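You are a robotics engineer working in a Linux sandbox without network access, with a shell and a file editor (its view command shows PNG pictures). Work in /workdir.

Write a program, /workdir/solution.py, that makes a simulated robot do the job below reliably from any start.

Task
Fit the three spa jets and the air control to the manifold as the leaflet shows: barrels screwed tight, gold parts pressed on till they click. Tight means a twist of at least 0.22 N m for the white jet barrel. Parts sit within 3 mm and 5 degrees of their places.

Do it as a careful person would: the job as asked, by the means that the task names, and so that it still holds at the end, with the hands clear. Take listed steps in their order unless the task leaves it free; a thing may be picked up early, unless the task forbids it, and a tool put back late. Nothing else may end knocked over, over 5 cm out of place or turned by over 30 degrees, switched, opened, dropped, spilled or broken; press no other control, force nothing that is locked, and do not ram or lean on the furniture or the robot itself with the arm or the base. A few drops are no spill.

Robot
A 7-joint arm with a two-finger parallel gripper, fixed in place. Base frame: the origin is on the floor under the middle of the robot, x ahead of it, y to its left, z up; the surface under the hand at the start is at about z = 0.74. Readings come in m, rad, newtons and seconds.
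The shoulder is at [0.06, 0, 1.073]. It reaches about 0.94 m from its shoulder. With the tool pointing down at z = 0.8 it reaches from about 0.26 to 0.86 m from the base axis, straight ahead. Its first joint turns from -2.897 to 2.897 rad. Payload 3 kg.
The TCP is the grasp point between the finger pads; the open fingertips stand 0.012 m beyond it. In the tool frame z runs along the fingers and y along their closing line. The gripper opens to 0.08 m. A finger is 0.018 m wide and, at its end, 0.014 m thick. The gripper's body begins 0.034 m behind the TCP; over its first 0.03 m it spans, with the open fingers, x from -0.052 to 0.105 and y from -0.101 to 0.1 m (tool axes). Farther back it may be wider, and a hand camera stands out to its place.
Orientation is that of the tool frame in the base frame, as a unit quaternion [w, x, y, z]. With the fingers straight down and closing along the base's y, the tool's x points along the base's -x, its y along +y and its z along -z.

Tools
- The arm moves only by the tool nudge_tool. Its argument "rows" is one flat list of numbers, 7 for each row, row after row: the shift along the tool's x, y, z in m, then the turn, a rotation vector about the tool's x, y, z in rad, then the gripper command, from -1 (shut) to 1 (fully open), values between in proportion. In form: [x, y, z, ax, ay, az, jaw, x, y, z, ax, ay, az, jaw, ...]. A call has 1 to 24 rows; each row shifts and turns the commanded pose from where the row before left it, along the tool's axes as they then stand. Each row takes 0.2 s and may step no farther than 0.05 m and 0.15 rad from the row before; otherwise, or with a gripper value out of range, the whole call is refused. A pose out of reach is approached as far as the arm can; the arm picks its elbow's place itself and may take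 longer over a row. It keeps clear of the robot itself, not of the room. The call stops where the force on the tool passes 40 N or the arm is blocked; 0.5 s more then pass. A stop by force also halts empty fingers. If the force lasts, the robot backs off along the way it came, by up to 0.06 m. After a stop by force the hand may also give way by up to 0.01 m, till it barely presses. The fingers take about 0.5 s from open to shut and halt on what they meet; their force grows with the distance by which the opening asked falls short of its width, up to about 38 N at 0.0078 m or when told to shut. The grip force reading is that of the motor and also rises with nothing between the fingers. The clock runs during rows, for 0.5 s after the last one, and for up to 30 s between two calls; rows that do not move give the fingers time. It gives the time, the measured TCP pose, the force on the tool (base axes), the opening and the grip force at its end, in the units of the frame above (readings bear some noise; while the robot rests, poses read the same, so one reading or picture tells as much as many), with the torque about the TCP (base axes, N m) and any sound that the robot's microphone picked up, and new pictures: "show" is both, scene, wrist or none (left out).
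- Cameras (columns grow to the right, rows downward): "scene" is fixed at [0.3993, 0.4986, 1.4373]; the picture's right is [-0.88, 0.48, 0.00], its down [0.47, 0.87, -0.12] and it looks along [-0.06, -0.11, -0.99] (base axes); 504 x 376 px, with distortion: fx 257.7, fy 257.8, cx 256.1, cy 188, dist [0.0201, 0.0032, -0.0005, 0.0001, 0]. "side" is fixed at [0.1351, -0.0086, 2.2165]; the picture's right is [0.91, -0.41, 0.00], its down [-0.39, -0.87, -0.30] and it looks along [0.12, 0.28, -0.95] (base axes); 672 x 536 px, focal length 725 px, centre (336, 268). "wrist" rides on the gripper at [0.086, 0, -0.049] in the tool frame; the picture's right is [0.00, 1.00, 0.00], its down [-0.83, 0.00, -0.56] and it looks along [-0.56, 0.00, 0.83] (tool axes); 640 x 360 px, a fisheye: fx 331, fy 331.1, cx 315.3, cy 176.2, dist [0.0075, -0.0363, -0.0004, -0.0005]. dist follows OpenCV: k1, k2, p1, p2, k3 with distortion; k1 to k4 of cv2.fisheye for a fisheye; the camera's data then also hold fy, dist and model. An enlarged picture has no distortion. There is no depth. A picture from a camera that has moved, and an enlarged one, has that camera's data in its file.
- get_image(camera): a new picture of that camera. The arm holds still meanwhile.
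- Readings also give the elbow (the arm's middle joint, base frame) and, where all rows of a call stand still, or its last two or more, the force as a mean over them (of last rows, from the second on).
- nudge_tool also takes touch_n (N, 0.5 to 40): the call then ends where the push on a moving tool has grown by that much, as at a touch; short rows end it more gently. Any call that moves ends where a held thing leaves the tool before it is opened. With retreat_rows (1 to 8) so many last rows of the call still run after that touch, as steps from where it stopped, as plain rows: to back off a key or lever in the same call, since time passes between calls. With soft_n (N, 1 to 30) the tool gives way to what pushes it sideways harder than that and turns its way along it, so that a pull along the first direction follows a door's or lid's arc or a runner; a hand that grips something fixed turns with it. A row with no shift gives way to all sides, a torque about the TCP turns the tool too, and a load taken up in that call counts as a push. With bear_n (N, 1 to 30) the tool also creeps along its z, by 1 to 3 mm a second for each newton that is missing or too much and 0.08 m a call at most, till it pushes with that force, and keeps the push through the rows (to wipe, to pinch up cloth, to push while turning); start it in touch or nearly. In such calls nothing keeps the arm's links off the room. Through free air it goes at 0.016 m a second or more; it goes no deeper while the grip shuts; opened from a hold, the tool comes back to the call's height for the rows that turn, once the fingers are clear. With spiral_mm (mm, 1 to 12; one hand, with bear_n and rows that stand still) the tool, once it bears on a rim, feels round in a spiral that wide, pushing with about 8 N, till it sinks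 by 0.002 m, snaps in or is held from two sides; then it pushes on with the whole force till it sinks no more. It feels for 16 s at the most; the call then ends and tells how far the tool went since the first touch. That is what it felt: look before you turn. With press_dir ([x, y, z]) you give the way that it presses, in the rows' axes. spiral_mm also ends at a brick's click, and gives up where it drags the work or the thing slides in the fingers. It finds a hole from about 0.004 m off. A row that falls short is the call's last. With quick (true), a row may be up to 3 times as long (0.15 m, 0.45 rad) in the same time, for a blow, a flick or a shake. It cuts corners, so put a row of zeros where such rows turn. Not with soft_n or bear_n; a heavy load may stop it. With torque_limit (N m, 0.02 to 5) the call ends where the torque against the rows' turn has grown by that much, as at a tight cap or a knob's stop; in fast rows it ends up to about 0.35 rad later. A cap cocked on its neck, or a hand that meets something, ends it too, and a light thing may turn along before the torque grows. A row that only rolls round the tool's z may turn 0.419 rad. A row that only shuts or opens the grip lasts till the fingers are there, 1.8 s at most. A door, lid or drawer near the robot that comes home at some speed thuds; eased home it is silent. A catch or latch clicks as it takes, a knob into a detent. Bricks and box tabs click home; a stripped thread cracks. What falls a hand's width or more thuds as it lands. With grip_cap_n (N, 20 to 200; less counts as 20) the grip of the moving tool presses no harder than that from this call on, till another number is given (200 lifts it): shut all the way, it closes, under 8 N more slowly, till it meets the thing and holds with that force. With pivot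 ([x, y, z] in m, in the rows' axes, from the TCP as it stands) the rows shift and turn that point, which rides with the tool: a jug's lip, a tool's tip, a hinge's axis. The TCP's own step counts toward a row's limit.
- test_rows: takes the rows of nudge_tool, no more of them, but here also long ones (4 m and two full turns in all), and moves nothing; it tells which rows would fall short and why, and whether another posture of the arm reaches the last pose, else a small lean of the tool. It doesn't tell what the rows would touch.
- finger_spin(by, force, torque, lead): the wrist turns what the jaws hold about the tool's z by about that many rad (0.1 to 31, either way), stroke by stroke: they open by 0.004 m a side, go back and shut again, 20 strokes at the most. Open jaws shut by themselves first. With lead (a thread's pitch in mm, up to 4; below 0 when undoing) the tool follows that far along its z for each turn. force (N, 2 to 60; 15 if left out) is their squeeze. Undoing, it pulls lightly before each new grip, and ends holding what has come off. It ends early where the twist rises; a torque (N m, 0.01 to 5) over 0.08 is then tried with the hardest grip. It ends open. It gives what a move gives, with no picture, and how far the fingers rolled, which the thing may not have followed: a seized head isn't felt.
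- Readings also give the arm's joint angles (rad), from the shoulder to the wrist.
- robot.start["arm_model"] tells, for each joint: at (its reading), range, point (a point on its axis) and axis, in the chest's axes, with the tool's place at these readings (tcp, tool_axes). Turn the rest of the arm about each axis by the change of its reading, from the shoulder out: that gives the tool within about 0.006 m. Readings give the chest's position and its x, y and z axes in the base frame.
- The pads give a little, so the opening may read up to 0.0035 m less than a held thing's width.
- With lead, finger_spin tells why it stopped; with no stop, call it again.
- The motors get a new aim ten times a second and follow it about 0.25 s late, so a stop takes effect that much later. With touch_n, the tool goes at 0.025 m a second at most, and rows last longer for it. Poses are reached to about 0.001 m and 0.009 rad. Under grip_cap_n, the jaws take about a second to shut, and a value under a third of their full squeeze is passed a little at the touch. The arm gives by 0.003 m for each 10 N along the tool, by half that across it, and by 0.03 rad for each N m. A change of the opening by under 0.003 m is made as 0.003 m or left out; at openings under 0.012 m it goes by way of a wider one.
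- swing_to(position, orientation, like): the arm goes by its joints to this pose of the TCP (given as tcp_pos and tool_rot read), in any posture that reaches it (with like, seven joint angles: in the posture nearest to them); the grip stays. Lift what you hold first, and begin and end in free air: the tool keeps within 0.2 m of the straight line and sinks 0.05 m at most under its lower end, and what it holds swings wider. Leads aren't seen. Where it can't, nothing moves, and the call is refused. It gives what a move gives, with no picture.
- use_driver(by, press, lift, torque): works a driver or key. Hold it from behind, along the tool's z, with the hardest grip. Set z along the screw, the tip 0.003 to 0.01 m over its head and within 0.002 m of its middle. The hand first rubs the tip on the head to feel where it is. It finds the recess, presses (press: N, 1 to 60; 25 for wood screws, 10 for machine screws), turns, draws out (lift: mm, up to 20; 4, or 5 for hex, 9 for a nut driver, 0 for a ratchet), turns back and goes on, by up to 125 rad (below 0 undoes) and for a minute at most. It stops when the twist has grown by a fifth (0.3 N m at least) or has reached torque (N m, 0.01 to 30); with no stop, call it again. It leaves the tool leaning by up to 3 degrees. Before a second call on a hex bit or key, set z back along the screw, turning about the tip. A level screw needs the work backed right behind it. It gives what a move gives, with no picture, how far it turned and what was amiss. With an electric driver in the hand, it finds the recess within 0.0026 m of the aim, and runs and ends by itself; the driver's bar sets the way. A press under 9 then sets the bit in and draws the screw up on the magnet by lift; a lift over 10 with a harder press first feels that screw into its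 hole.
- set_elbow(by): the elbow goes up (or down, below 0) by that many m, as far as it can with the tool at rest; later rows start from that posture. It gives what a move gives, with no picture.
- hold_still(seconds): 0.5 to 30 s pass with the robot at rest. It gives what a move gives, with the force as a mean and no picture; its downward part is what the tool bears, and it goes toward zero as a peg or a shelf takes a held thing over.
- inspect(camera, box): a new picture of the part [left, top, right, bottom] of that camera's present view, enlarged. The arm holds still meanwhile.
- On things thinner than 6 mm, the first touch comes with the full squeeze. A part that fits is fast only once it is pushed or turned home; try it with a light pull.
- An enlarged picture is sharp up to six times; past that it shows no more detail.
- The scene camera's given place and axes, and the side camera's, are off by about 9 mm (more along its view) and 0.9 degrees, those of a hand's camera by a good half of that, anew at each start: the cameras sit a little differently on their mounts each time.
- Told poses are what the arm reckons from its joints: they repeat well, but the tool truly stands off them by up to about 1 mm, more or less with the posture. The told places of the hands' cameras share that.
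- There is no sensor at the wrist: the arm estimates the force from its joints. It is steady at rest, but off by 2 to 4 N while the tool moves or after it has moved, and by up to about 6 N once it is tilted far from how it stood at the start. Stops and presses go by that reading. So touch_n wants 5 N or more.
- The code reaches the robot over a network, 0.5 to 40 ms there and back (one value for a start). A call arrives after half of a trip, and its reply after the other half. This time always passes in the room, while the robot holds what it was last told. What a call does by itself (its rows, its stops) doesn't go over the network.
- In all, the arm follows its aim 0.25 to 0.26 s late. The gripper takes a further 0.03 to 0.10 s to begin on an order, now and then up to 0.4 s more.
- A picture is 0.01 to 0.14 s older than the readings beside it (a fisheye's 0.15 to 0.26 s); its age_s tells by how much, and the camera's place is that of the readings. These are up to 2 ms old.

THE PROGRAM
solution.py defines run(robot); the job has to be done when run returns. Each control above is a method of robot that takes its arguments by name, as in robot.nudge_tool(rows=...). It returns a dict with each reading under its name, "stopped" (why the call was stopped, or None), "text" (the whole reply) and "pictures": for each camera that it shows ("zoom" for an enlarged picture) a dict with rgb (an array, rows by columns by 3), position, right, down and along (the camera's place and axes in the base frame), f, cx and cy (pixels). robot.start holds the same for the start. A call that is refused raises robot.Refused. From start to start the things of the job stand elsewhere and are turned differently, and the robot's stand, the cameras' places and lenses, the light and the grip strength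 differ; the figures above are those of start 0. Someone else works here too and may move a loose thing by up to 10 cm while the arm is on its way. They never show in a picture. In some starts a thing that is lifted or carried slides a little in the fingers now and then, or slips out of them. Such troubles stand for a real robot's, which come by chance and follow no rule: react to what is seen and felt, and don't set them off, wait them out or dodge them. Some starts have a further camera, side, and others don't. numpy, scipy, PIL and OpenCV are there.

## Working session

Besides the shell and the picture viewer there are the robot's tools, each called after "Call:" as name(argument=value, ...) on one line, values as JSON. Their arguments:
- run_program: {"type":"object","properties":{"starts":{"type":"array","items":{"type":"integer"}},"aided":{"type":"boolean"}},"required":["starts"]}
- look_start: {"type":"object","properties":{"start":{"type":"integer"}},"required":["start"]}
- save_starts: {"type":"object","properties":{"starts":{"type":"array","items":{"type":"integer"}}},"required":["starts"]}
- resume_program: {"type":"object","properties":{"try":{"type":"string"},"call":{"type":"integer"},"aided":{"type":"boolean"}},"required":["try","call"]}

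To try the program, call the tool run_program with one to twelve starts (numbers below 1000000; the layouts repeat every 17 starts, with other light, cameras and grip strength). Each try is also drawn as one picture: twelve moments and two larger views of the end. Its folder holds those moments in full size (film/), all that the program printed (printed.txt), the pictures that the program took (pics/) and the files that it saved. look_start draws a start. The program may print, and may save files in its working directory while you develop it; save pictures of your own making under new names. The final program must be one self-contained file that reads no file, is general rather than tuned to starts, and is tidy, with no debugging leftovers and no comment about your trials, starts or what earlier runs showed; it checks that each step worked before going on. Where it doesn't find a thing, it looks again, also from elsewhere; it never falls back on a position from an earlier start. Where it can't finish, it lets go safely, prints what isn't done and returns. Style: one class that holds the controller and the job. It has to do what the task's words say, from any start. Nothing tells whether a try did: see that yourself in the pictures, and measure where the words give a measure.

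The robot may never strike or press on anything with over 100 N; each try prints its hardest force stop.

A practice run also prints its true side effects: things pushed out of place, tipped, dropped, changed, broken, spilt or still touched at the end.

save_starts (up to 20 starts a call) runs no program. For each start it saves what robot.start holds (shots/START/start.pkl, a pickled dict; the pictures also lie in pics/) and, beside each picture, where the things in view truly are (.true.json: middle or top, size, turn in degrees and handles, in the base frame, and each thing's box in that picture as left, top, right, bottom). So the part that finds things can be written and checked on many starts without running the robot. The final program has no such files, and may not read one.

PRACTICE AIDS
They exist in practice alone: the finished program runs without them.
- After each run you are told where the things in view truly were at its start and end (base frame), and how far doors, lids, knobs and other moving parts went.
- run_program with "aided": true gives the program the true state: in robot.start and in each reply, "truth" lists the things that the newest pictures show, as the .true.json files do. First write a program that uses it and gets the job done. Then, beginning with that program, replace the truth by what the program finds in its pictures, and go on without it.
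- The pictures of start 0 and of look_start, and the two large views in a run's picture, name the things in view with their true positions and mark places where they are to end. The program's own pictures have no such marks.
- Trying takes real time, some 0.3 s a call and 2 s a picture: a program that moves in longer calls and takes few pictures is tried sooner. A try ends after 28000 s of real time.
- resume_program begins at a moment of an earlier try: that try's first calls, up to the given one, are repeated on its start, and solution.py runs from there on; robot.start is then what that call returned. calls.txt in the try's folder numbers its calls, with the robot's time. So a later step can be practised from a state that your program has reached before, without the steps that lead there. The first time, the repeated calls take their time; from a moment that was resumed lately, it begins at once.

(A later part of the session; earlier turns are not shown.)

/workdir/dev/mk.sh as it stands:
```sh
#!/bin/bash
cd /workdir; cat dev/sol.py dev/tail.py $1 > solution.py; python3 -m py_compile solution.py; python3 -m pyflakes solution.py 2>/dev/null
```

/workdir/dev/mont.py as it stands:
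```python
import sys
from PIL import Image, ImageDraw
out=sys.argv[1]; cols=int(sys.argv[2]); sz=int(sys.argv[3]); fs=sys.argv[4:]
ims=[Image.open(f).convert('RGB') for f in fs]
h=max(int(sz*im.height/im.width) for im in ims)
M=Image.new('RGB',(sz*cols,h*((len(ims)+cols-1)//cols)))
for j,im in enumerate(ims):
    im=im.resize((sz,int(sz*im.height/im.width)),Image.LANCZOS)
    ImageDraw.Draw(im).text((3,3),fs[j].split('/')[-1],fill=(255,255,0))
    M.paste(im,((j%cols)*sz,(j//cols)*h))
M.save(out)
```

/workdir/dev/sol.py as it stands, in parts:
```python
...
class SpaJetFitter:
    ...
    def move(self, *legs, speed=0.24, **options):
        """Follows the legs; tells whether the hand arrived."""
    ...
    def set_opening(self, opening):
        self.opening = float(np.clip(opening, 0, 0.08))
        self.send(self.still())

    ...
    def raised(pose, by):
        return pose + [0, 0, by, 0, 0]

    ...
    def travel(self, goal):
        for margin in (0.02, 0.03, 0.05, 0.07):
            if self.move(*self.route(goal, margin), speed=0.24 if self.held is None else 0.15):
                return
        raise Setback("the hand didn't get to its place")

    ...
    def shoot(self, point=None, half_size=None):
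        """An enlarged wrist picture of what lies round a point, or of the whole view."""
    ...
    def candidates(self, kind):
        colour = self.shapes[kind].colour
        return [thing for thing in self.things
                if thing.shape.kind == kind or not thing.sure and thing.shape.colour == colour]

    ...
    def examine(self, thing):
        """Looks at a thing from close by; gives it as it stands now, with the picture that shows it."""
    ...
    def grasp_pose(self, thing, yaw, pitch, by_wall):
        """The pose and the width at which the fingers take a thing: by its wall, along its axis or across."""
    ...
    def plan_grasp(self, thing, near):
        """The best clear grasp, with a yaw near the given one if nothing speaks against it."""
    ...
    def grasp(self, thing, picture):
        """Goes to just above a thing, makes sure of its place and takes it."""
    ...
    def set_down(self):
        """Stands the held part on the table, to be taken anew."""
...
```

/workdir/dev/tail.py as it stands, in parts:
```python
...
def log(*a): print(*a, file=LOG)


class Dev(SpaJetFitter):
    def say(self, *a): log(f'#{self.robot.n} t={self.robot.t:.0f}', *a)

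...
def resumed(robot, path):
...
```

Call:
run_program(starts=[2,3,4,5,6,12], aided=true)

```text
start 2: the program ran to its end; ended at 841 s after 369 calls; force stops 1, the hardest at 40 N; side effects: none; picture: runs/025_start2/film.png
truly, at the start (base frame, m): black gasket middle [0.218, 0.488, 0.76], turned -46.0 degrees; blue nozzle middle [0.272, 0.4, 0.754], turned 146.0 degrees; silver ball spout middle [0.668, 0.0, 0.756], turned -32.0 degrees; black gasket middle [0.275, 0.544, 0.76], turned -46.0 degrees; blue nozzle middle [0.388, 0.502, 0.754], turned -66.0 degrees; silver ball spout middle [0.621, 0.285, 0.756], turned -159.0 degrees; black gasket middle [0.332, 0.6, 0.76], turned -46.0 degrees; blue nozzle middle [0.127, 0.368, 0.754], turned 70.0 degrees; silver ball spout middle [0.426, 0.454, 0.756], turned -127.0 degrees; red air spool middle [0.702, 0.29, 0.76], turned 14.0 degrees; white jet barrel middle [0.294, 0.734, 0.763], turned 74.0 degrees; gold face ring middle [0.506, 0.065, 0.752], turned 56.0 degrees; white jet barrel middle [0.306, 0.248, 0.763], turned -92.0 degrees; gold face ring middle [0.749, 0.07, 0.752], turned -16.0 degrees; white jet barrel middle [0.094, 0.553, 0.763], turned 67.0 degrees; gold face ring middle [0.48, 0.392, 0.752], turned -153.0 degrees
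truly, at the end (base frame, m): black gasket middle [0.334, 0.437, 0.804], turned -87.0 degrees; blue nozzle middle [0.392, 0.379, 0.824], turned -123.0 degrees; silver ball spout middle [0.334, 0.437, 0.86], turned -33.0 degrees; black gasket middle [0.449, 0.32, 0.804], turned -36.0 degrees; blue nozzle middle [0.45, 0.321, 0.824], turned -156.0 degrees; silver ball spout middle [0.392, 0.38, 0.86], turned -159.0 degrees; black gasket middle [0.392, 0.379, 0.804], turned -105.0 degrees; blue nozzle middle [0.334, 0.437, 0.824], turned 70.0 degrees; silver ball spout middle [0.449, 0.321, 0.86], turned 133.0 degrees; red air spool middle [0.508, 0.263, 0.826], turned 14.0 degrees; white jet barrel middle [0.334, 0.437, 0.829], turned 59.0 degrees; gold face ring middle [0.392, 0.379, 0.855], turned 56.0 degrees; white jet barrel middle [0.45, 0.321, 0.829], turned -138.0 degrees; gold face ring middle [0.334, 0.437, 0.855], turned -16.0 degrees; white jet barrel middle [0.392, 0.379, 0.829], turned 51.0 degrees; gold face ring middle [0.45, 0.321, 0.855], turned 132.0 degrees
The gasket for port 3: the gasket clung to its peg.
The gasket for port 3: the gasket is no longer where it was.
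The ring for port 2: the ring had shifted in the fingers.
All parts are fitted.

start 3: the program ran to its end; ended at 810 s after 359 calls; force stops 2, the hardest at 45 N; side effects: none; picture: runs/025_start3/film.png
truly, at the start (base frame, m): black gasket middle [0.156, 0.683, 0.76], turned -77.0 degrees; blue nozzle middle [0.137, 0.803, 0.754], turned -143.0 degrees; silver ball spout middle [0.547, 0.113, 0.756], turned -139.0 degrees; black gasket middle [0.234, 0.702, 0.76], turned -77.0 degrees; blue nozzle middle [0.298, 0.52, 0.754], turned -1.0 degrees; silver ball spout middle [0.461, 0.221, 0.756], turned 134.0 degrees; black gasket middle [0.312, 0.72, 0.76], turned -77.0 degrees; blue nozzle middle [0.388, 0.434, 0.754], turned -125.0 degrees; silver ball spout middle [0.358, 0.393, 0.756], turned 122.0 degrees; red air spool middle [0.555, 0.283, 0.76], turned -117.0 degrees; white jet barrel middle [0.038, 0.753, 0.763], turned 163.0 degrees; gold face ring middle [0.727, 0.164, 0.752], turned -166.0 degrees; white jet barrel middle [0.07, 0.592, 0.763], turned -87.0 degrees; gold face ring middle [0.57, 0.513, 0.752], turned 173.0 degrees; white jet barrel middle [0.392, 0.656, 0.763], turned -40.0 degrees; gold face ring middle [0.737, 0.43, 0.752], turned -4.0 degrees
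truly, at the end (base frame, m): black gasket middle [0.334, 0.578, 0.804], turned -46.0 degrees; blue nozzle middle [0.334, 0.578, 0.824], turned -143.0 degrees; silver ball spout middle [0.334, 0.579, 0.86], turned -140.0 degrees; black gasket middle [0.392, 0.521, 0.804], turned -52.0 degrees; silver ball spout middle [0.392, 0.521, 0.86], turned 134.0 degrees; black gasket middle [0.45, 0.463, 0.804], turned -49.0 degrees; blue nozzle middle [0.392, 0.521, 0.824], turned -35.0 degrees; silver ball spout middle [0.45, 0.463, 0.86], turned 172.0 degrees; red air spool middle [0.508, 0.405, 0.826], turned -117.0 degrees; white jet barrel middle [0.334, 0.578, 0.829], turned 150.0 degrees; gold face ring middle [0.334, 0.578, 0.855], turned -167.0 degrees; white jet barrel middle [0.392, 0.52, 0.829], turned -104.0 degrees; gold face ring middle [0.45, 0.462, 0.855], turned -97.0 degrees; white jet barrel middle [0.45, 0.462, 0.829], turned -135.0 degrees; gold face ring middle [0.392, 0.52, 0.855], turned -24.0 degrees; gold air knob middle [0.508, 0.405, 0.846], turned 133.0 degrees
The nozzle for port 2: the nozzle is no longer where it was.
The nozzle for port 2: the nozzle is no longer where it was.
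The barrel for port 4: the barrel doesn't sit right.
The barrel for port 4: the barrel doesn't sit right.
The barrel for port 4: the barrel doesn't sit right.
All parts are fitted.

start 4: the program ran to its end; ended at 1367 s after 690 calls; force stops 0; side effects: jet gasket2 on the floor; picture: runs/025_start4/film.png
truly, at the start (base frame, m): black gasket middle [0.149, 0.538, 0.76], turned -42.0 degrees; blue nozzle middle [0.37, 0.588, 0.754], turned 64.0 degrees; silver ball spout middle [0.521, 0.127, 0.756], turned -97.0 degrees; black gasket middle [0.203, 0.598, 0.76], turned -42.0 degrees; blue nozzle middle [-0.109, 0.615, 0.754], turned 30.0 degrees; silver ball spout middle [0.606, 0.242, 0.756], turned 76.0 degrees; black gasket middle [0.257, 0.657, 0.76], turned -42.0 degrees; blue nozzle middle [0.108, 0.809, 0.754], turned -163.0 degrees; silver ball spout middle [0.741, 0.229, 0.756], turned 26.0 degrees; red air spool middle [0.536, 0.278, 0.76], turned -4.0 degrees; white jet barrel middle [-0.047, 0.653, 0.763], turned -25.0 degrees; gold face ring middle [0.414, 0.465, 0.752], turned 105.0 degrees; white jet barrel middle [0.077, 0.747, 0.763], turned -30.0 degrees; gold face ring middle [0.393, 0.247, 0.752], turned -90.0 degrees; white jet barrel middle [0.024, 0.572, 0.763], turned 179.0 degrees; gold face ring middle [0.656, 0.33, 0.752], turned -88.0 degrees
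truly, at the end (base frame, m): black gasket middle [0.32, 0.45, 0.804], turned -39.0 degrees; blue nozzle middle [0.37, 0.588, 0.754], turned 64.0 degrees; silver ball spout middle [0.521, 0.127, 0.756], turned -97.0 degrees; black gasket middle [0.38, 0.392, 0.804], turned -22.0 degrees; blue nozzle middle [-0.109, 0.615, 0.754], turned 30.0 degrees; silver ball spout middle [0.606, 0.242, 0.756], turned 76.0 degrees; black gasket middle [0.251, 0.374, 0.022], turned 56.0 degrees; blue nozzle middle [0.108, 0.809, 0.754], turned -163.0 degrees; silver ball spout middle [0.741, 0.229, 0.756], turned 26.0 degrees; red air spool middle [0.536, 0.278, 0.76], turned -4.0 degrees; white jet barrel middle [-0.047, 0.653, 0.763], turned -25.0 degrees; gold face ring middle [0.414, 0.465, 0.752], turned 105.0 degrees; white jet barrel middle [0.077, 0.747, 0.763], turned -30.0 degrees; gold face ring middle [0.393, 0.247, 0.752], turned -90.0 degrees; white jet barrel middle [0.024, 0.572, 0.763], turned 179.0 degrees; gold face ring middle [0.656, 0.33, 0.752], turned -88.0 degrees
The gasket for port 2: the gasket is no longer where it was.
The gasket for port 2: the gasket is no longer where it was.
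The gasket for port 4: the gasket doesn't sit right.
The gasket for port 4: what looked like a loose gasket isn't one.
The gasket for port 4: what looked like a loose gasket isn't one.
The gasket for port 4: what looked like a loose gasket isn't one.
The gasket for port 4: what looked like a loose gasket isn't one.
The gasket for port 4: what looked like a loose gasket isn't one.
The gasket for port 4: what looked like a loose gasket isn't one.
The gasket for port 4: what looked like a loose gasket isn't one.
The gasket for port 4: what looked like a loose gasket isn't one.
The gasket for port 4: what looked like a loose gasket isn't one.
Stopping, as the gasket couldn't be fitted. Not done: the gasket on port 4, the nozzle on port 2, the nozzle on port 3, the nozzle on port 4, the barrel on port 2, the barrel on port 3, the barrel on port 4, the spout on port 2, the spout on port 3, the spout on port 4, the ring on port 2, the ring on port 3, the ring on port 4, the spool on port 1, the cap on port 1.

start 5: the program ran to its end; ended at 851 s after 370 calls; force stops 0; side effects: none; picture: runs/025_start5/film.png
truly, at the start (base frame, m): black gasket middle [0.192, 0.47, 0.76], turned -45.0 degrees; blue nozzle middle [0.362, 0.333, 0.754], turned -37.0 degrees; silver ball spout middle [0.638, -0.026, 0.756], turned 114.0 degrees; black gasket middle [0.248, 0.527, 0.76], turned -45.0 degrees; blue nozzle middle [0.125, 0.539, 0.754], turned -34.0 degrees; silver ball spout middle [0.324, 0.295, 0.756], turned -83.0 degrees; black gasket middle [0.305, 0.583, 0.76], turned -45.0 degrees; blue nozzle middle [0.417, 0.56, 0.754], turned -113.0 degrees; silver ball spout middle [0.569, 0.059, 0.756], turned -42.0 degrees; red air spool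 middle [0.658, 0.268, 0.76], turned 131.0 degrees; white jet barrel middle [0.029, 0.602, 0.763], turned -140.0 degrees; gold face ring middle [0.77, 0.148, 0.752], turned 117.0 degrees; white jet barrel middle [0.238, 0.844, 0.763], turned -142.0 degrees; gold face ring middle [0.599, 0.167, 0.752], turned 118.0 degrees; white jet barrel middle [0.225, 0.632, 0.763], turned 54.0 degrees; gold face ring middle [0.694, 0.034, 0.752], turned 164.0 degrees
truly, at the end (base frame, m): black gasket middle [0.37, 0.473, 0.804], turned -68.0 degrees; blue nozzle middle [0.485, 0.356, 0.824], turned 43.0 degrees; silver ball spout middle [0.369, 0.473, 0.86], turned 114.0 degrees; black gasket middle [0.427, 0.415, 0.804], turned -40.0 degrees; blue nozzle middle [0.369, 0.473, 0.824], turned -34.0 degrees; silver ball spout middle [0.485, 0.356, 0.86], turned -80.0 degrees; black gasket middle [0.485, 0.357, 0.804], turned -56.0 degrees; blue nozzle middle [0.427, 0.414, 0.824], turned 167.0 degrees; silver ball spout middle [0.427, 0.414, 0.86], turned -34.0 degrees; red air spool middle [0.543, 0.299, 0.826], turned -174.0 degrees; white jet barrel middle [0.427, 0.414, 0.829], turned -154.0 degrees; gold face ring middle [0.427, 0.414, 0.855], turned 117.0 degrees; white jet barrel middle [0.369, 0.472, 0.829], turned -153.0 degrees; gold face ring middle [0.485, 0.356, 0.855], turned 118.0 degrees; white jet barrel middle [0.485, 0.356, 0.829], turned 41.0 degrees; gold face ring middle [0.369, 0.472, 0.855], turned 163.0 degrees
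The barrel for port 4: the barrel is no longer where it was.
The barrel for port 4: the barrel is no longer where it was.
The barrel for port 4: the barrel is no longer where it was.
All parts are fitted.

start 6: the program ran to its end; ended at 857 s after 377 calls; force stops 2, the hardest at 47 N; side effects: none; picture: runs/025_start6/film.png
truly, at the start (base frame, m): black gasket middle [0.513, 0.266, 0.76], turned -79.0 degrees; blue nozzle middle [0.771, 0.46, 0.754], turned 20.0 degrees; silver ball spout middle [0.496, -0.465, 0.756], turned -25.0 degrees; black gasket middle [0.592, 0.282, 0.76], turned -79.0 degrees; blue nozzle middle [0.67, 0.6, 0.754], turned -171.0 degrees; silver ball spout middle [0.809, -0.442, 0.756], turned -52.0 degrees; black gasket middle [0.67, 0.297, 0.76], turned -79.0 degrees; blue nozzle middle [0.499, 0.382, 0.754], turned -139.0 degrees; silver ball spout middle [0.744, -0.174, 0.756], turned -100.0 degrees; red air spool middle [0.696, -0.353, 0.76], turned 98.0 degrees; white jet barrel middle [0.719, 0.391, 0.763], turned -17.0 degrees; gold face ring middle [0.526, -0.041, 0.752], turned 56.0 degrees; white jet barrel middle [0.533, 0.474, 0.763], turned 36.0 degrees; gold face ring middle [0.619, -0.218, 0.752], turned 98.0 degrees; white jet barrel middle [0.879, 0.293, 0.763], turned -32.0 degrees; gold face ring middle [0.509, -0.341, 0.752], turned -115.0 degrees
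truly, at the end (base frame, m): black gasket middle [0.644, 0.173, 0.804], turned -77.0 degrees; blue nozzle middle [0.645, 0.092, 0.824], turned 90.0 degrees; silver ball spout middle [0.645, 0.174, 0.86], turned -26.0 degrees; black gasket middle [0.645, 0.01, 0.804], turned -69.0 degrees; blue nozzle middle [0.645, 0.174, 0.824], turned -141.0 degrees; silver ball spout middle [0.645, 0.091, 0.86], turned -53.0 degrees; black gasket middle [0.644, 0.091, 0.804], turned -67.0 degrees; blue nozzle middle [0.645, 0.01, 0.824], turned -139.0 degrees; silver ball spout middle [0.645, 0.01, 0.86], turned -100.0 degrees; red air spool middle [0.646, -0.073, 0.826], turned 99.0 degrees; white jet barrel middle [0.645, 0.091, 0.829], turned -35.0 degrees; gold face ring middle [0.645, 0.009, 0.855], turned 127.0 degrees; white jet barrel middle [0.645, 0.173, 0.829], turned 23.0 degrees; gold face ring middle [0.645, 0.091, 0.855], turned 99.0 degrees; white jet barrel middle [0.645, 0.009, 0.829], turned -43.0 degrees; gold face ring middle [0.645, 0.173, 0.855], turned -115.0 degrees
The barrel for port 2: the barrel doesn't sit right.
All parts are fitted.

start 12: the program ran to its end; ended at 857 s after 370 calls; force stops 3, the hardest at 40 N; side effects: none; picture: runs/025_start12/film.png
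truly, at the start (base frame, m): black gasket middle [0.273, 0.577, 0.76], turned -32.0 degrees; blue nozzle middle [0.353, 0.829, 0.754], turned 135.0 degrees; silver ball spout middle [0.526, 0.267, 0.756], turned -140.0 degrees; black gasket middle [0.315, 0.645, 0.76], turned -32.0 degrees; blue nozzle middle [0.111, 0.801, 0.754], turned 1.0 degrees; silver ball spout middle [0.481, 0.517, 0.756], turned 159.0 degrees; black gasket middle [0.357, 0.713, 0.76], turned -32.0 degrees; blue nozzle middle [0.412, 0.592, 0.754], turned -121.0 degrees; silver ball spout middle [0.574, 0.095, 0.756], turned 144.0 degrees; red air spool middle [0.735, 0.228, 0.76], turned 65.0 degrees; white jet barrel middle [0.226, 0.771, 0.763], turned 11.0 degrees; gold face ring middle [0.712, -0.014, 0.752], turned -9.0 degrees; white jet barrel middle [0.088, 0.619, 0.763], turned 16.0 degrees; gold face ring middle [0.674, 0.144, 0.752], turned -65.0 degrees; white jet barrel middle [0.467, 0.641, 0.763], turned -165.0 degrees; gold face ring middle [0.438, 0.329, 0.752], turned 165.0 degrees
truly, at the end (base frame, m): black gasket middle [0.52, 0.391, 0.804], turned -22.0 degrees; blue nozzle middle [0.463, 0.45, 0.824], turned 136.0 degrees; silver ball spout middle [0.52, 0.392, 0.86], turned -72.0 degrees; black gasket middle [0.463, 0.45, 0.804], turned 82.0 degrees; blue nozzle middle [0.405, 0.508, 0.824], turned 1.0 degrees; silver ball spout middle [0.462, 0.45, 0.86], turned 70.0 degrees; black gasket middle [0.405, 0.507, 0.804], turned 49.0 degrees; blue nozzle middle [0.521, 0.392, 0.824], turned 149.0 degrees; silver ball spout middle [0.404, 0.508, 0.86], turned 144.0 degrees; red air spool middle [0.579, 0.334, 0.826], turned 65.0 degrees; white jet barrel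 middle [0.462, 0.45, 0.829], turned -1.0 degrees; gold face ring middle [0.404, 0.508, 0.855], turned -8.0 degrees; white jet barrel middle [0.404, 0.508, 0.829], turned 3.0 degrees; gold face ring middle [0.462, 0.45, 0.855], turned -64.0 degrees; white jet barrel middle [0.52, 0.392, 0.829], turned -137.0 degrees; gold face ring middle [0.52, 0.392, 0.855], turned -116.0 degrees
The gasket for port 4: the gasket slipped out of the fingers.
The gasket for port 4: the gasket is no longer where it was.
The gasket for port 4: the gasket is no longer where it was.
The barrel for port 4: the barrel doesn't sit right.
All parts are fitted.
```

```bash
cd /workdir; for d in runs/025_*; do echo "== $d"; head -c 900 $d/printed.txt; done
```

```text
== runs/025_start12
The gasket for port 4: the gasket slipped out of the fingers.
The gasket for port 4: the gasket is no longer where it was.
The gasket for port 4: the gasket is no longer where it was.
The barrel for port 4: the barrel doesn't sit right.
All parts are fitted.
== runs/025_start2
The gasket for port 3: the gasket clung to its peg.
The gasket for port 3: the gasket is no longer where it was.
The ring for port 2: the ring had shifted in the fingers.
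All parts are fitted.
== runs/025_start3
The nozzle for port 2: the nozzle is no longer where it was.
The nozzle for port 2: the nozzle is no longer where it was.
The barrel for port 4: the barrel doesn't sit right.
The barrel for port 4: the barrel doesn't sit right.
The barrel for port 4: the barrel doesn't sit right.
All parts are fitted.
== runs/025_start4
The gasket for port 2: the gasket is no longer where it was.
The gasket for port 2: the gasket is no longer where it was.
The gasket for port 4: the gasket doesn't sit right.
The gasket for port 4: what looked like a loose gasket isn't one.
The gasket for port 4: what looked like a loose gasket isn't one.
The gasket for port 4: what looked like a loose gasket isn't one.
The gasket for port 4: what looked like a loose gasket isn't one.
The gasket for port 4: what looked like a loose gasket isn't one.
The gasket for port 4: what looked like a loose gasket isn't one.
The gasket for port 4: what looked like a loose gasket isn't one.
The gasket for port 4: what looked like a loose gasket isn't one.
The gasket for port 4: what looked like a loose gasket isn't one.
Stopping, as the gasket couldn't be fitted. Not done: the gasket on port 4, the nozzle on port 2, the nozzle on port 3, the nozzle == runs/025_start5
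The barrel for port 4: the barrel is no longer where it was.
The barrel for port 4: the barrel is no longer where it was.
The barrel for port 4: the barrel is no longer where it was.
All parts are fitted.
== runs/025_start6
The barrel for port 2: the barrel doesn't sit right.
All parts are fitted.
```

```bash
cd /workdir; cat > dev/lg.sh <<'E'
#!/bin/bash
# lg.sh run from to : log lines between call numbers
awk -v a=$2 -v b=$3 '{n=$1; sub("#","",n); if (n+0>=a && n+0<=b) print}' /workdir/runs/$1/log.txt | cut -c1-${4:-230}
E
chmod +x dev/lg.sh; for s in 2 3 4 5 6 12; do echo "== $s"; grep -E "SETBACK|passed its limit|heard: (thud|crack)|left the tool" runs/025_start$s/log.txt | cut -c1-150 | head -14; done; dev/lg.sh 025_start4 21 190
```

```text
== 2
#62 t=108 SETBACK the gasket clung to its peg
#66 t=114 SETBACK the gasket is no longer where it was
   #288 nudge_tool {} ['stopped in row 4: the force on the tool passed its limit at 40 N (the readings are from after the stop)'] F [-1.0, -1.2, -1.3]
#296 t=720 SETBACK the ring had shifted in the fingers
== 3
#109 t=167 SETBACK the nozzle is no longer where it was
#113 t=174 SETBACK the nozzle is no longer where it was
#218 t=503 SETBACK the barrel doesn't sit right
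#222 t=511 SETBACK the barrel doesn't sit right
#226 t=520 SETBACK the barrel doesn't sit right
   #296 nudge_tool {'touch_n': 30} ['heard: snap', 'stopped in row 5: the force on the tool passed its limit at 45 N (the readings are from after the 
   #327 nudge_tool {'touch_n': 30} ['heard: snap', 'stopped in row 5: the force on the tool passed its limit at 45 N (the readings are from after the 
== 4
#39 t=70 SETBACK the gasket is no longer where it was
#43 t=76 SETBACK the gasket is no longer where it was
#114 t=176 SETBACK the gasket doesn't sit right
   #121 nudge_tool {} ['heard: thud, thud, thud'] F [0.2, 0.6, 1.3] z 924.1
   #123 nudge_tool {} ['heard: thud'] F [-0.7, -0.5, 1.7] z 1093.1
#185 t=326 SETBACK what looked like a loose gasket isn't one
#248 t=449 SETBACK what looked like a loose gasket isn't one
#311 t=578 SETBACK what looked like a loose gasket isn't one
#374 t=705 SETBACK what looked like a loose gasket isn't one
#437 t=831 SETBACK what looked like a loose gasket isn't one
#500 t=967 SETBACK what looked like a loose gasket isn't one
#563 t=1098 SETBACK what looked like a loose gasket isn't one
#626 t=1226 SETBACK what looked like a loose gasket isn't one
#689 t=1364 SETBACK what looked like a loose gasket isn't one
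== 5
#201 t=481 SETBACK the barrel is no longer where it was
#221 t=514 SETBACK the barrel is no longer where it was
#225 t=520 SETBACK the barrel is no longer where it was
== 6
#180 t=290 SETBACK the barrel doesn't sit right
   #232 nudge_tool {} ['stopped in row 1: the force on the tool passed its limit at 40 N (the readings are from after the stop)'] F [0.6, -0.3, -2.2] 
   #345 nudge_tool {'touch_n': 30} ['heard: snap', 'stopped in row 5: the force on the tool passed its limit at 47 N (the readings are from after the 
== 12
   #74 nudge_tool {'touch_n': 6} ['stopped in row 3: the force on the tool passed its limit at 40 N (the readings are from after the stop)'] F [0.3, -
   #88 nudge_tool {} ['stopped in row 4: the held thing left the tool'] F [1.6, -1.2, 1.2] z 758.0
#89 t=145 SETBACK the gasket slipped out of the fingers
#98 t=158 SETBACK the gasket is no longer where it was
#102 t=164 SETBACK the gasket is no longer where it was
   #190 nudge_tool {} ['stopped in row 1: the force on the tool passed its limit at 40 N (the readings are from after the stop)'] F [1.2, -1.1, 1.8] z
   #235 nudge_tool {} ['stopped in row 1: the force on the tool passed its limit at 40 N (the readings are from after the stop)'] F [-0.3, -1.1, 1.4] 
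#238 t=544 SETBACK the barrel doesn't sit right
#21 t=35 survey ports [[437.1, 333.0, 802.2], [263.4, 507.0, 802.2]] n 17 [('spout', 0.53), ('spout', 0.46), ('spout', 0.45)] leaflet True
#21 t=35 ===== gasket 1
#26 t=52 up gasket s=0.58 d [-0.6  0.6  0. ] ax [ 0. -0.] true-off [-0.6  0.9 -0.2] tilt 0
#26 t=52 take gasket [204.2 596.6 759.2] s=0.75 yaw 2.53 pitch 0.00 room 3
#30 t=58 held [-0.2  0.   7.9] w=20.6
#35 t=65 set down [170.7 720.8 747.7] tilt 0 pitch -0.00
#37 t=68 things - [('gasket?', [171, 721, 748])] + [('gasket', [171, 720, 742])]
#39 t=70 up gasket s=0.04 d [-4.1  6.6 -0. ] ax [ 0. -0.] true-off [27.2 40.4 -0.2] tilt 0
#39 t=70 SETBACK the gasket is no longer where it was
#39 t=70 ===== gasket 1
#41 t=73 up gasket s=0.06 d [ 1.2  8.7 -0. ] ax [ 0. -0.] true-off [22.  38.3 -0.2] tilt 0
#41 t=73 things - [('gasket', [171, 720, 742])] + [('gasket', [195, 766, 742])]
#41 t=73 overview [170.8 720.  742.2]
#43 t=76 up nozzle s=0.39 d [ 3.3  0.2 -0. ] ax [0. 0.] true-off [-9.6 -0.  -0.6] tilt 0
#43 t=76 things - [('nozzle', [-103, 615, 755])] + [('nozzle?', [-109, 615, 755])]
#43 t=76 SETBACK the gasket is no longer where it was
#43 t=76 ===== gasket 1
#47 t=82 up gasket s=0.61 d [-0.7  0.9  0. ] ax [ 0. -0.] true-off [-0.5  0.  -0.2] tilt 0
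#47 t=82 take gasket [195.  766.2 741.3] s=0.69 yaw 2.01 pitch 0.00 room 12
#50 t=86 held [-0.1 17.8 11.8] w=8.0
#52 t=91 hand gasket s=0.71 d [2.1 0.7 1. ] ax [-13.   -0.1] true-off [-0.3  0.6 -0.7] tilt 0
#54 t=94 inserted true-off [ 0.7  1.1 18.8] tilt 0 [ 0.4  0.4 19.3] F [0.5, -0.4, 1.3]
#58 t=98 port gasket s=0.83 d [0.7 0.3 0.7] ax [0.1 0.1] true-off [ 0.   0.8 -0.9] tilt 0
#58 t=98 ===== gasket 2
#60 t=101 up barrel s=0.72 d [0.  0.6 0. ] ax [0. 0.] true-off [ 1.1  0.5 -0. ] tilt 0
#62 t=103 up gasket s=0.53 d [-0.3  0.8  0. ] ax [ 0. -0.] true-off [-0.4 -0.1 -0.2] tilt 0
#62 t=103 take gasket [152.  539.5 759.3] s=0.77 yaw 2.36 pitch 0.00 room 3
#66 t=110 held [-0.   0.   7.9] w=20.6
#71 t=116 set down [ 80.4 480.5 746.8] tilt 0 pitch -0.01
#73 t=119 up barrel s=0.75 d [1.  1.3 0. ] ax [0. 0.] true-off [ 0.1 -0.1 -0. ] tilt 0
#73 t=119 things - [('gasket?', [80, 481, 747])] + [('gasket', [81, 481, 742])]
#75 t=121 up gasket s=0.55 d [-1.   0.6  0. ] ax [ 0. -0.] true-off [ 0.1 -0.  -0.2] tilt 0
#75 t=121 take gasket [ 80.7 481.4 741.5] s=0.78 yaw 2.36 pitch 0.00 room 16
#78 t=125 held [-0.1 17.8 11.6] w=8.0
#80 t=129 hand gasket s=0.74 d [2.6 1.1 0.8] ax [-13.   -0.3] true-off [ 0.3  1.  -0.4] tilt 0
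#82 t=131 inserted true-off [-0.5  1.1 19.8] tilt 1 [-0.1 -0.  20.5] F [-0.3, 0.6, 2.1]
#86 t=135 port gasket s=0.88 d [-0.9  0.5  0.5] ax [ 0.4 -0. ] true-off [-0.6  0.6 -0.7] tilt 0
#86 t=135 ===== gasket 3
#88 t=138 things - [('gasket', [260, 658, 760])] + [('gasket', [251, 649, 760])]
#90 t=142 up gasket s=0.77 d [-0.5  0.4 -0. ] ax [0. 0.] true-off [-0.8  0.5 -0.2] tilt 0
#90 t=142 take gasket [250.9 649.5 758.1] s=0.85 yaw 0.96 pitch 0.00 room 3
#94 t=148 held [-0.   0.   8.7] w=20.6
#99 t=155 set down [170.5 720.5 746.6] tilt 0 pitch 0.01
#101 t=160 things - [('gasket?', [170, 721, 747])] + [('gasket', [170, 720, 742])]
#103 t=163 up gasket s=0.78 d [-0.4  0.3  0. ] ax [ 0. -0.] true-off [-0.5  1.  -0.2] tilt 0
#103 t=163 take gasket [170.  719.7 740.8] s=0.87 yaw 2.36 pitch 0.00 room 37
#106 t=167 held [-0.5 17.8 12.5] w=7.3
#108 t=170 hand gasket s=0.73 d [2.7 1.2 0.2] ax [-11.9  -0.3] true-off [ 0.4  1.1 -0.8] tilt 1
#110 t=173 inserted true-off [ 0.6  1.  18.8] tilt 0 [ 0.5  0.1 19.6] F [-0.2, -0.5, 2.9]
#114 t=176 port gasket s=0.36 d [-0.8  0.7 -3.8] ax [ 0.9 -1.1] true-off [-16.6 -17.8  50.7] tilt 1
#114 t=176 SETBACK the gasket doesn't sit right
#114 t=176 ===== gasket 3
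#116 t=181 port gasket s=0.47 d [ 0.9  0.9 12.9] ax [-0.2  0.2] true-off [-19.3  17.   63.9] tilt 1
   #121 nudge_tool {} ['heard: thud, thud, thud'] F [0.2, 0.6, 1.3] z 924.1
#122 t=189 loose gasket s=0.32 d [ 0.7 -1.   1.5] ax [178.6 131.1] true-off [ 55.8 -56.  -20.7] tilt 0
#122 t=189 loose gasket s=0.40 d [ 0.3 -0.7 -5. ] ax [ 12.2 -69.6] true-off [ 56.2 -56.3 -14.3] tilt 0
#122 t=189 overview [322.1 448.3 740.2]
   #123 nudge_tool {} ['heard: thud'] F [-0.7, -0.5, 1.7] z 1093.1
#124 t=199 overview [407.  533.1 740.2]
#126 t=202 overview [223.  349.4 740.2]
#128 t=206 overview [138.4 632.3 740.2]
#130 t=210 overview [223.3 717.1 740.2]
#132 t=214 overview [ 39.3 533.4 740.2]
#134 t=217 up nozzle s=0.47 d [  2.7 -10.8   0. ] ax [ 0. -0.] true-off [-2.2 11.2 -0.6] tilt 0
#134 t=217 things - [('nozzle', [108, 809, 755])] + [('nozzle?', [108, 809, 755])]
#134 t=217 overview [505.8 264.3 740.2]
#136 t=222 things - [('spout?', [742, 228, 757]), ('spout?', [516, 123, 757])] + [('spout', [741, 229, 757]), ('spout', [519, 126, 757])]
#136 t=222 overview [590.7 349.  740.2]
#138 t=226 overview [406.7 165.4 740.2]
#140 t=231 up spout s=0.61 d [ 1.   2.6 -0. ] ax [ 0. -0.] true-off [ 0.6 -0.4 -0.7] tilt 0
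#140 t=231 things - [('spout?', [604, 241, 757])] + [('spout', [606, 242, 757])]
#140 t=231 overview [-45.3 816.3 740.2]
#142 t=237 things - [('nozzle?', [108, 809, 755]), ('nozzle?', [-108, 614, 755])] + [('nozzle', [-108, 614, 755]), ('nozzle', [109, 808, 755])]
#142 t=237 overview [ 39.6 901.1 740.2]
#144 t=240 up nozzle s=0.41 d [10.2  3.8  0. ] ax [ 0. -0.] true-off [-10.8  -3.3  -0.6] tilt 0
#144 t=240 things - [('nozzle', [-108, 614, 755])] + [('nozzle?', [-108, 614, 755])]
#144 t=240 overview [-144.4  717.4  740.2]
#146 t=243 things - [('nozzle?', [-108, 614, 755])] + [('nozzle', [-108, 615, 755])]
#146 t=243 overview [689.4  80.3 740.2]
#148 t=250 up spout s=0.47 d [ 0.1 -2.3  0. ] ax [0. 0.] true-off [-0.3  1.9 -0.7] tilt 0
#148 t=250 up spout s=0.50 d [-0.8  1.3 -0. ] ax [-0.  0.] true-off [ 0.2 -1.8 -0.7] tilt 0
#148 t=250 things - [('spout', [606, 242, 757]), ('spout', [742, 230, 757])] + [('spout?', [608, 245, 757]), ('spout?', [741, 231, 757])]
#148 t=250 overview [774.4 165.  740.2]
#150 t=254 up spout s=0.56 d [-0.5 -4.2 -0. ] ax [-0. -0.] true-off [ 4.6  2.2 -0.7] tilt 0
#150 t=254 things - [('spout?', [741, 231, 757])] + [('spout', [738, 232, 757])]
#150 t=254 overview [590.4 -18.6 740.2]
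#152 t=258 up spout s=0.54 d [ 1.4 -5.6  0. ] ax [0. 0.] true-off [ 2.7  3.6 -0.7] tilt 0
#152 t=258 things - [('spout', [517, 129, 757]), ('spout?', [601, 244, 757])] + [('spout', [606, 245, 757]), ('spout?', [520, 130, 757])]
#172 t=288 loose gasket s=0.41 d [-0.1 -0.5  0.5] ax [177.6 140.5] true-off [-57.   59.5 -19.8] tilt 0
#172 t=288 loose gasket s=0.37 d [ 0.3 -0.8 -3.7] ax [ 10.8 -63.9] true-off [-57.4  59.8 -15.6] tilt 0
#176 t=300 loose gasket s=0.47 d [ -0.4   1.5 -18.3] ax [179.7 176.1] true-off [ 1.1 -0.5 -1. ] tilt 0
#176 t=300 loose gasket s=0.50 d [ 1.4 -2.5 -8.4] ax [147.3 118.4] true-off [ -0.7   3.6 -10.8] tilt 0
#180 t=312 loose gasket s=0.60 d [ -3.5   2.8 -19.8] ax [177.1 135.9] true-off [ 2.  -1.7  0.5] tilt 0
#180 t=312 loose gasket s=0.48 d [ 1.5 -1.7 -8.4] ax [150.  135.7] true-off [ -3.    2.8 -10.8] tilt 0
#185 t=326 loose gasket s=0.70 d [ 2.7 -2.8  2.1] ax [176.7 145.4] true-off [-0.7  1.1 -1.5] tilt 0
#185 t=326 SETBACK what looked like a loose gasket isn't one
#185 t=326 ===== gasket 3
#185 t=326 overview [322.1 448.3 740.2]
#187 t=330 overview [407.  533.1 740.2]
#189 t=333 overview [223.  349.4 740.2]
```

```bash
cd /workdir; ls runs/025_start4/pics | sed -n 1,400p | tr '\n' ' ' | cut -c1-600; python3 dev/mont.py /tmp/m.png 4 400 runs/025_start4/d108_hand* runs/025_start4/d114_port* runs/025_start4/d116_port* runs/025_start4/d080_hand*; dev/lg.sh 025_start12 56 104
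```

```text
000_scene.json 000_scene.png 000_side.json 000_side.png 000_wrist.json 000_wrist.png 004_zoom.json 004_zoom.png 006_zoom.json 006_zoom.png 009_zoom.json 009_zoom.png 011_zoom.json 011_zoom.png 014_zoom.json 014_zoom.png 016_zoom.json 016_zoom.png 018_zoom.json 018_zoom.png 021_zoom.json 021_zoom.png 023_zoom.json 023_zoom.png 026_zoom.json 026_zoom.png 030_zoom.json 030_zoom.png 032_zoom.json 032_zoom.png 046_zoom.json 046_zoom.png 048_zoom.json 048_zoom.png 051_zoom.json 051_zoom.png 053_zoom.json 053_zoom.png 056_zoom.json 056_zoom.png 058_zoom.json 058_zoom.png 065_zoom.json 065_zoom.png 07
#58 t=98 held [ 0.3 -0.   8.1] w=20.5
#63 t=106 set down [192.3 660.4 746.8] tilt 0 pitch 0.00
#65 t=109 things - [('gasket?', [192, 660, 747])] + [('gasket', [192, 660, 742])]
#67 t=113 up gasket s=0.62 d [-0.6  0.5  0. ] ax [ 0. -0.] true-off [-0.7 -0.3 -0.1] tilt 0
#67 t=113 take gasket [191.8 659.6 741. ] s=0.89 yaw 1.48 pitch 0.00 room 11
#70 t=117 held [ 0.2 17.8 11.7] w=7.9
#72 t=121 hand gasket s=0.73 d [ 2.7  0.6 -0.6] ax [-13.1  -1.3] true-off [-1.2  1.  -0.3] tilt 1
   #74 nudge_tool {'touch_n': 6} ['stopped in row 3: the force on the tool passed its limit at 40 N (the readings are from after the stop)'] F [0.3, -1.6, 2.1] z 834.3
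#74 t=124 inserted true-off [-1.2  0.8 20.9] tilt 1 [ 0.1 -0.2 21.4] F [0.3, -1.6, 2.1]
#78 t=127 port gasket s=0.91 d [ 1.3 -0.3  0.4] ax [0.1 0.1] true-off [-1.4  1.1 -0.5] tilt 0
#78 t=127 ===== gasket 3
#82 t=133 up gasket s=0.73 d [-0.5  0.7  0. ] ax [ 0. -0.] true-off [-1.2  0.  -0.1] tilt 0
#82 t=133 take gasket [358.6 712.6 758.8] s=0.78 yaw 2.53 pitch 0.00 room 3
#86 t=140 held [-0.3 -0.   8.1] w=20.3
   #88 nudge_tool {} ['stopped in row 4: the held thing left the tool'] F [1.6, -1.2, 1.2] z 758.0
#89 t=145 SETBACK the gasket slipped out of the fingers
#89 t=145 ===== gasket 3
#91 t=149 things - [] + [('gasket', [193, 660, 742])]
#96 t=155 loose gasket s=0.99 d [-0.2  0.2  0.6] ax [179.2  95.1] true-off [-1.2  1.  -0.7] tilt 0
#98 t=158 up gasket s=0.06 d [-0.1  0.9  0. ] ax [0. 0.] true-off [47.9 16.1 -0.7] tilt 0
#98 t=158 SETBACK the gasket is no longer where it was
#98 t=158 ===== gasket 3
#100 t=161 up gasket s=0.04 d [ 4.8  2.3 -0. ] ax [ 0. -0.] true-off [43.  14.7 -0.7] tilt 0
#100 t=161 things - [('gasket', [192, 660, 743])] + [('gasket', [241, 677, 742])]
#100 t=161 overview [192.2 660.  742.7]
#102 t=164 SETBACK the gasket is no longer where it was
#102 t=164 ===== gasket 3
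```

View /tmp/m.png

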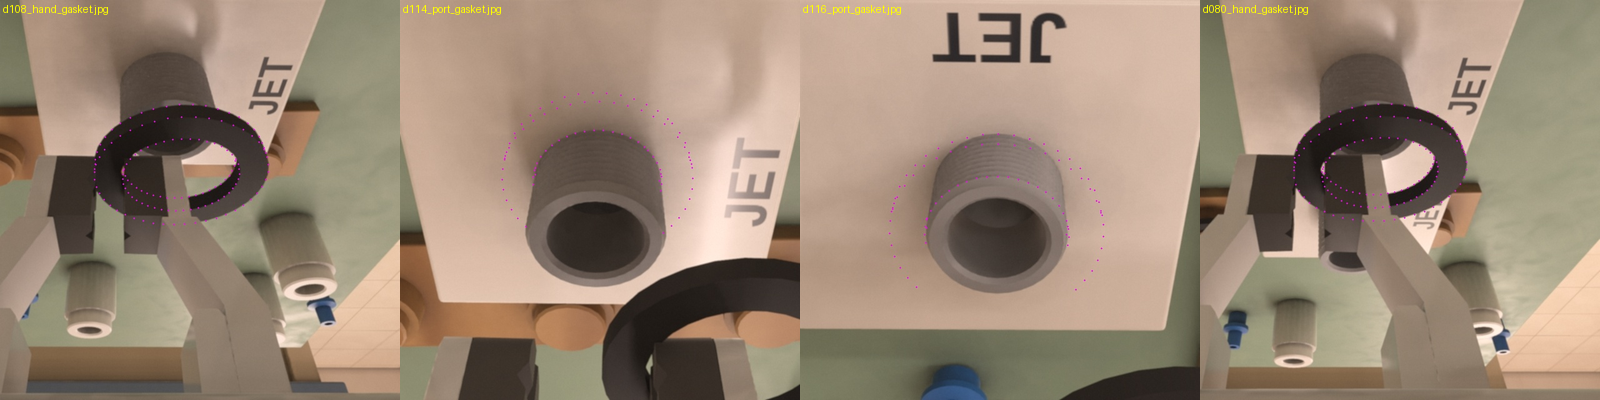

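```bash
cd /workdir; dev/lg.sh 025_start3 204 240 | grep -v things; echo; dev/lg.sh 025_start6 168 192| grep -v things; dev/lg.sh 025_start6 226 236| grep -v things; echo; dev/lg.sh 025_start12 186 192| grep -v things;  dev/lg.sh 025_start12 230 243| grep -v things; echo; dev/lg.sh 025_start2 280 300| grep -v things; grep -h "held.*17.8" runs/025*/log.txt | sed 's/.*w=//' | tr '\n' ' '
```

```text
#207 t=484 up barrel s=0.68 d [-1.   0.9  0. ] ax [ 0. -0.] true-off [ 1.  -1.2  0.2] tilt 0
#207 t=484 take barrel [ 37.9 753.3 741.1] s=0.78 yaw 2.35 pitch 0.00 room 60
#210 t=490 held [ 0.   0.  28.5] w=44.6
#212 t=494 hand barrel s=0.87 d [1.  0.  0.2] ax [-13.3  -0.1] true-off [ 0.4 -1.4 -0.7] tilt 0
#214 t=499 inserted true-off [-0.  -0.6  6.2] tilt 0 [-0.6  0.3  6.7] F [-2.1, -2.4, 3.3]
#218 t=503 port barrel s=0.55 d [-0.1 -0.5  9.3] ax [ 1.5 -1.8] true-off [ 0.1 -0.1 -3.1] tilt 0
#218 t=503 SETBACK the barrel doesn't sit right
#218 t=503 ===== barrel 3
#220 t=507 port barrel s=0.92 d [-0.4  0.2  6.8] ax [-0.1 -0.2] true-off [ 0.4 -0.8 -0.6] tilt 0
#222 t=511 port barrel s=0.55 d [ 0.  -0.4  9.3] ax [ 1.3 -1.7] true-off [-0.  -0.2 -3.1] tilt 0
#222 t=511 SETBACK the barrel doesn't sit right
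#222 t=511 ===== barrel 3
#224 t=516 port barrel s=0.93 d [-0.3  0.   6.7] ax [-0.2 -0.2] true-off [ 0.3 -0.6 -0.5] tilt 0
#226 t=520 port barrel s=0.62 d [-0.3 -0.2  8.7] ax [ 1.3 -1.5] true-off [ 0.3 -0.4 -2.5] tilt 0
#226 t=520 SETBACK the barrel doesn't sit right
#226 t=520 ===== barrel 3
#228 t=524 port barrel s=0.93 d [-0.3  0.3  6.8] ax [-0.1 -0.2] true-off [ 0.3 -0.8 -0.6] tilt 0
#230 t=528 port barrel s=0.91 d [-0.5  0.4  7. ] ax [ 0.2 -0.3] true-off [ 0.5 -1.  -0.8] tilt 0
   #233 finger_spin {'by': 12, 'force': 15, 'torque': 0.32, 'lead': 2.0} ['fingers rolled: 12.008', 'strokes: 5'] F [-0.1, 0.4, -2.4] z 837.1
   #234 finger_spin {'by': 12, 'force': 15, 'torque': 0.32, 'lead': 2.0} ['fingers rolled: 6.318', 'strokes: 4', 'stopped: the twist at the wrist rose to the torque asked for'] F [-0.5, 0.0, -1.3] z 834.8
#237 t=618 port barrel s=0.91 d [-0.4  0.2  1.1] ax [ 0.2 -0.3] true-off [ 0.4 -0.8 -0.9] tilt 0
#237 t=618 ===== spout 1

#169 t=270 up barrel s=0.80 d [-0.2  0.4  0. ] ax [-0. -0.] true-off [-0.  -0.1 -0.6] tilt 0
#169 t=270 take barrel [495.  377.4 741.6] s=0.80 yaw 1.57 pitch 0.00 room 54
#172 t=276 held [ 0.3  0.  27.8] w=44.3
#174 t=280 hand barrel s=0.89 d [-0.1  0.2 -0.2] ax [-13.    0.3] true-off [-0.6 -0.4 -1.1] tilt 0
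#176 t=285 inserted true-off [-0.2  0.2  5.4] tilt 0 [-0.1  0.7  6.9] F [-2.1, 0.7, 5.8]
#180 t=290 port barrel s=0.47 d [-0.2 -0.4  9.1] ax [-1.3 -1.5] true-off [ 0.1  0.7 -3.7] tilt 0
#180 t=290 SETBACK the barrel doesn't sit right
#180 t=290 ===== barrel 1
#182 t=294 port barrel s=0.93 d [0.3 0.4 6.9] ax [-0.2 -0. ] true-off [-0.5 -0.2 -1.6] tilt 0
#184 t=298 port barrel s=0.76 d [-0.2  0.3  7.2] ax [ 0.1 -0.7] true-off [ 0.1 -0.1 -1.8] tilt 0
   #187 finger_spin {'by': 12, 'force': 15, 'torque': 0.32, 'lead': 2.0} ['fingers rolled: 12.008', 'strokes: 5'] F [-1.2, -0.2, -0.4] z 837.4
   #188 finger_spin {'by': 12, 'force': 15, 'torque': 0.32, 'lead': 2.0} ['fingers rolled: 7.208', 'strokes: 4', 'stopped: the twist at the wrist rose to the torque asked for'] F [-1.2, -0.4, -0.9] z 835.1
#192 t=394 port barrel s=0.93 d [0.  0.4 0.7] ax [ 0.1 -0.3] true-off [-0.2 -0.2 -1.4] tilt 0
#192 t=394 ===== barrel 2
#227 t=536 held [-0.2  0.  27.8] w=44.0
#229 t=540 hand barrel s=0.90 d [ 0.2  0.1 -0. ] ax [-13.4  -0.2] true-off [-0.6 -0.3 -1.2] tilt 0
   #231 nudge_tool {'touch_n': 10} ['stopped in row 12: TOUCH'] F [-0.2, -1.6, -1.2] z 841.4
#231 t=545 inserted true-off [-0.4 -0.1  5.4] tilt 0 [-0.2  0.1  7. ] F [-0.2, -1.6, -1.2]
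   #232 nudge_tool {} ['stopped in row 1: the force on the tool passed its limit at 40 N (the readings are from after the stop)'] F [0.6, -0.3, -2.2] z 841.3
#235 t=549 port barrel s=0.87 d [-0.2  0.2  6.9] ax [ 0.  -0.6] true-off [-0.2 -0.3 -1.5] tilt 0

#187 t=296 hand barrel s=0.90 d [ 0.9 -0.1  0. ] ax [-13.1  -0. ] true-off [-0.7  0.8 -0.3] tilt 0
   #189 nudge_tool {'touch_n': 10} ['stopped in row 12: TOUCH'] F [0.7, -2.4, 2.9] z 840.9
#189 t=300 inserted true-off [-0.9  0.9  6.1] tilt 0 [-0.   0.3  6.8] F [0.7, -2.4, 2.9]
   #190 nudge_tool {} ['stopped in row 1: the force on the tool passed its limit at 40 N (the readings are from after the stop)'] F [1.2, -1.1, 1.8] z 840.7
#230 t=531 held [ 0.1  0.  28.2] w=44.1
#232 t=535 hand barrel s=0.88 d [ 0.7 -0.2  0. ] ax [-13.3   0.1] true-off [-1.  -0.2 -0.9] tilt 0
   #234 nudge_tool {'touch_n': 10} ['stopped in row 12: TOUCH'] F [0.0, -1.4, 1.7] z 840.6
#234 t=540 inserted true-off [-1.3  0.8  6.1] tilt 0 [0.  0.7 6.5] F [0.0, -1.4, 1.7]
   #235 nudge_tool {} ['stopped in row 1: the force on the tool passed its limit at 40 N (the readings are from after the stop)'] F [-0.3, -1.1, 1.4] z 840.7
#238 t=544 port barrel s=0.45 d [0.1 0.2 8.8] ax [1.5 0.1] true-off [-1.4  0.7 -2.7] tilt 0
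#238 t=544 SETBACK the barrel doesn't sit right
#238 t=544 ===== barrel 3
#240 t=548 port barrel s=0.93 d [0.1 0.2 6.7] ax [-0.2 -0.3] true-off [-1.3  0.6 -0.6] tilt 0
#242 t=552 port barrel s=0.91 d [-0.   0.4  6.7] ax [ 0.3 -0.3] true-off [-1.3  0.4 -0.6] tilt 0

#280 t=688 port spout s=0.98 d [-0.4 -0.4  0.4] ax [ 0.2 -0.1] true-off [ 0.4  0.2 -1. ] tilt 0
#280 t=688 ===== ring 1
#284 t=698 up ring s=0.57 d [-0.8 -0.7  0. ] ax [0. 0.] true-off [ 0.5  0.4 -0.8] tilt 0
#284 t=698 take ring [480.3 392.5 741.1] s=0.89 yaw 3.92 pitch -0.12 room 4
#287 t=704 held [ 0.4  0.  15.4] w=55.0
   #288 nudge_tool {} ['stopped in row 4: the force on the tool passed its limit at 40 N (the readings are from after the stop)'] F [-1.0, -1.2, -1.3] z 805.2
#290 t=710 hand ring s=0.52 d [ 0.6 -0.1 -1.6] ax [-26.2   0.1] true-off [ 0.7 -0.4 -4.9] tilt 34
#290 t=710 hand ring s=0.85 d [8.9 0.7 5.5] ax [-93.1   0.1] true-off [ 0.8  0.6 -1.1] tilt 34
#292 t=714 hand ring s=0.94 d [ 0.9 -0.8  0.2] ax [-11.5  -0.5] true-off [ 0.4  0.2 -0.7] tilt 9
   #294 nudge_tool {'touch_n': 8} ['stopped in row 3: TOUCH'] F [1.2, -0.7, 0.4] z 761.5
#296 t=720 set down [330.6 260.  757.6] tilt 9 pitch -0.55
#296 t=720 SETBACK the ring had shifted in the fingers
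#296 t=720 ===== ring 1
#300 t=726 up ring s=0.78 d [0.4 0.8 0. ] ax [-0. -0.] true-off [-0.7 -0.7 -0.8] tilt 0
#300 t=726 take ring [331.3 264.  741. ] s=0.93 yaw 1.09 pitch 0.00 room 19
8.1 7.9 7.7 8.3 8.0 8.3 8.1 8.1 8.1 8.0 8.0 7.3 8.1 7.8 8.1 8.1 8.1 8.1 
```

```bash
cd /workdir; cat > dev/x.py <<'E'
def run(robot):
    job = resumed(robot,'025_start4/state086.pkl')
    thing, pic = job.examine(job.candidates('gasket')[0]); job.grasp(thing, pic); job.set_down()
    thing, pic = job.examine(job.things[-1])
    g = job.plan_grasp(thing, job.pose[3]); job.opening = g.opening; job.travel(g.above); job.shoot()
    def c(): return np.array(min((t for t in job.robot.truth if 'gasket' in t['name']), key=lambda t: np.linalg.norm(np.array(t['centre']) - job.pose[:3]))['centre'])
    rng = np.random.default_rng(0)
    for n in range(24):
        out = []
        for w in (0, 0.0065, 0.008):
            thing.foot[:2] = c()[:2]
            pose = job.grasp_pose(thing, 2.36 + 0.033 * n, 0, True)[0]
            job.move(job.raised(pose, 0.006), pose, speed=0.05)
            job.set_opening(w); w1, f1 = job.width, job.robot.last['gripper_force']
            job.move(job.raised(pose, 0.008), speed=0.05); z1 = c()[2]
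            job.set_opening(0.0194); z2 = c()[2]
            out.append(f'{w1*1e3:.1f}/{f1:.0f}N {"" if z1 > 0.747 else "NOLIFT"}{"STUCK" if z2 > 0.744 else ""}')
            if z2 > 0.744:
                for k in range(6):
                    job.robot.hold_still(seconds=3)
                    if c()[2] < 0.744: out.append(f'fell after {3*k+3}s'); break
        job.say(n, out)
E
dev/mk.sh dev/x.py
```

```text
(no output)
```

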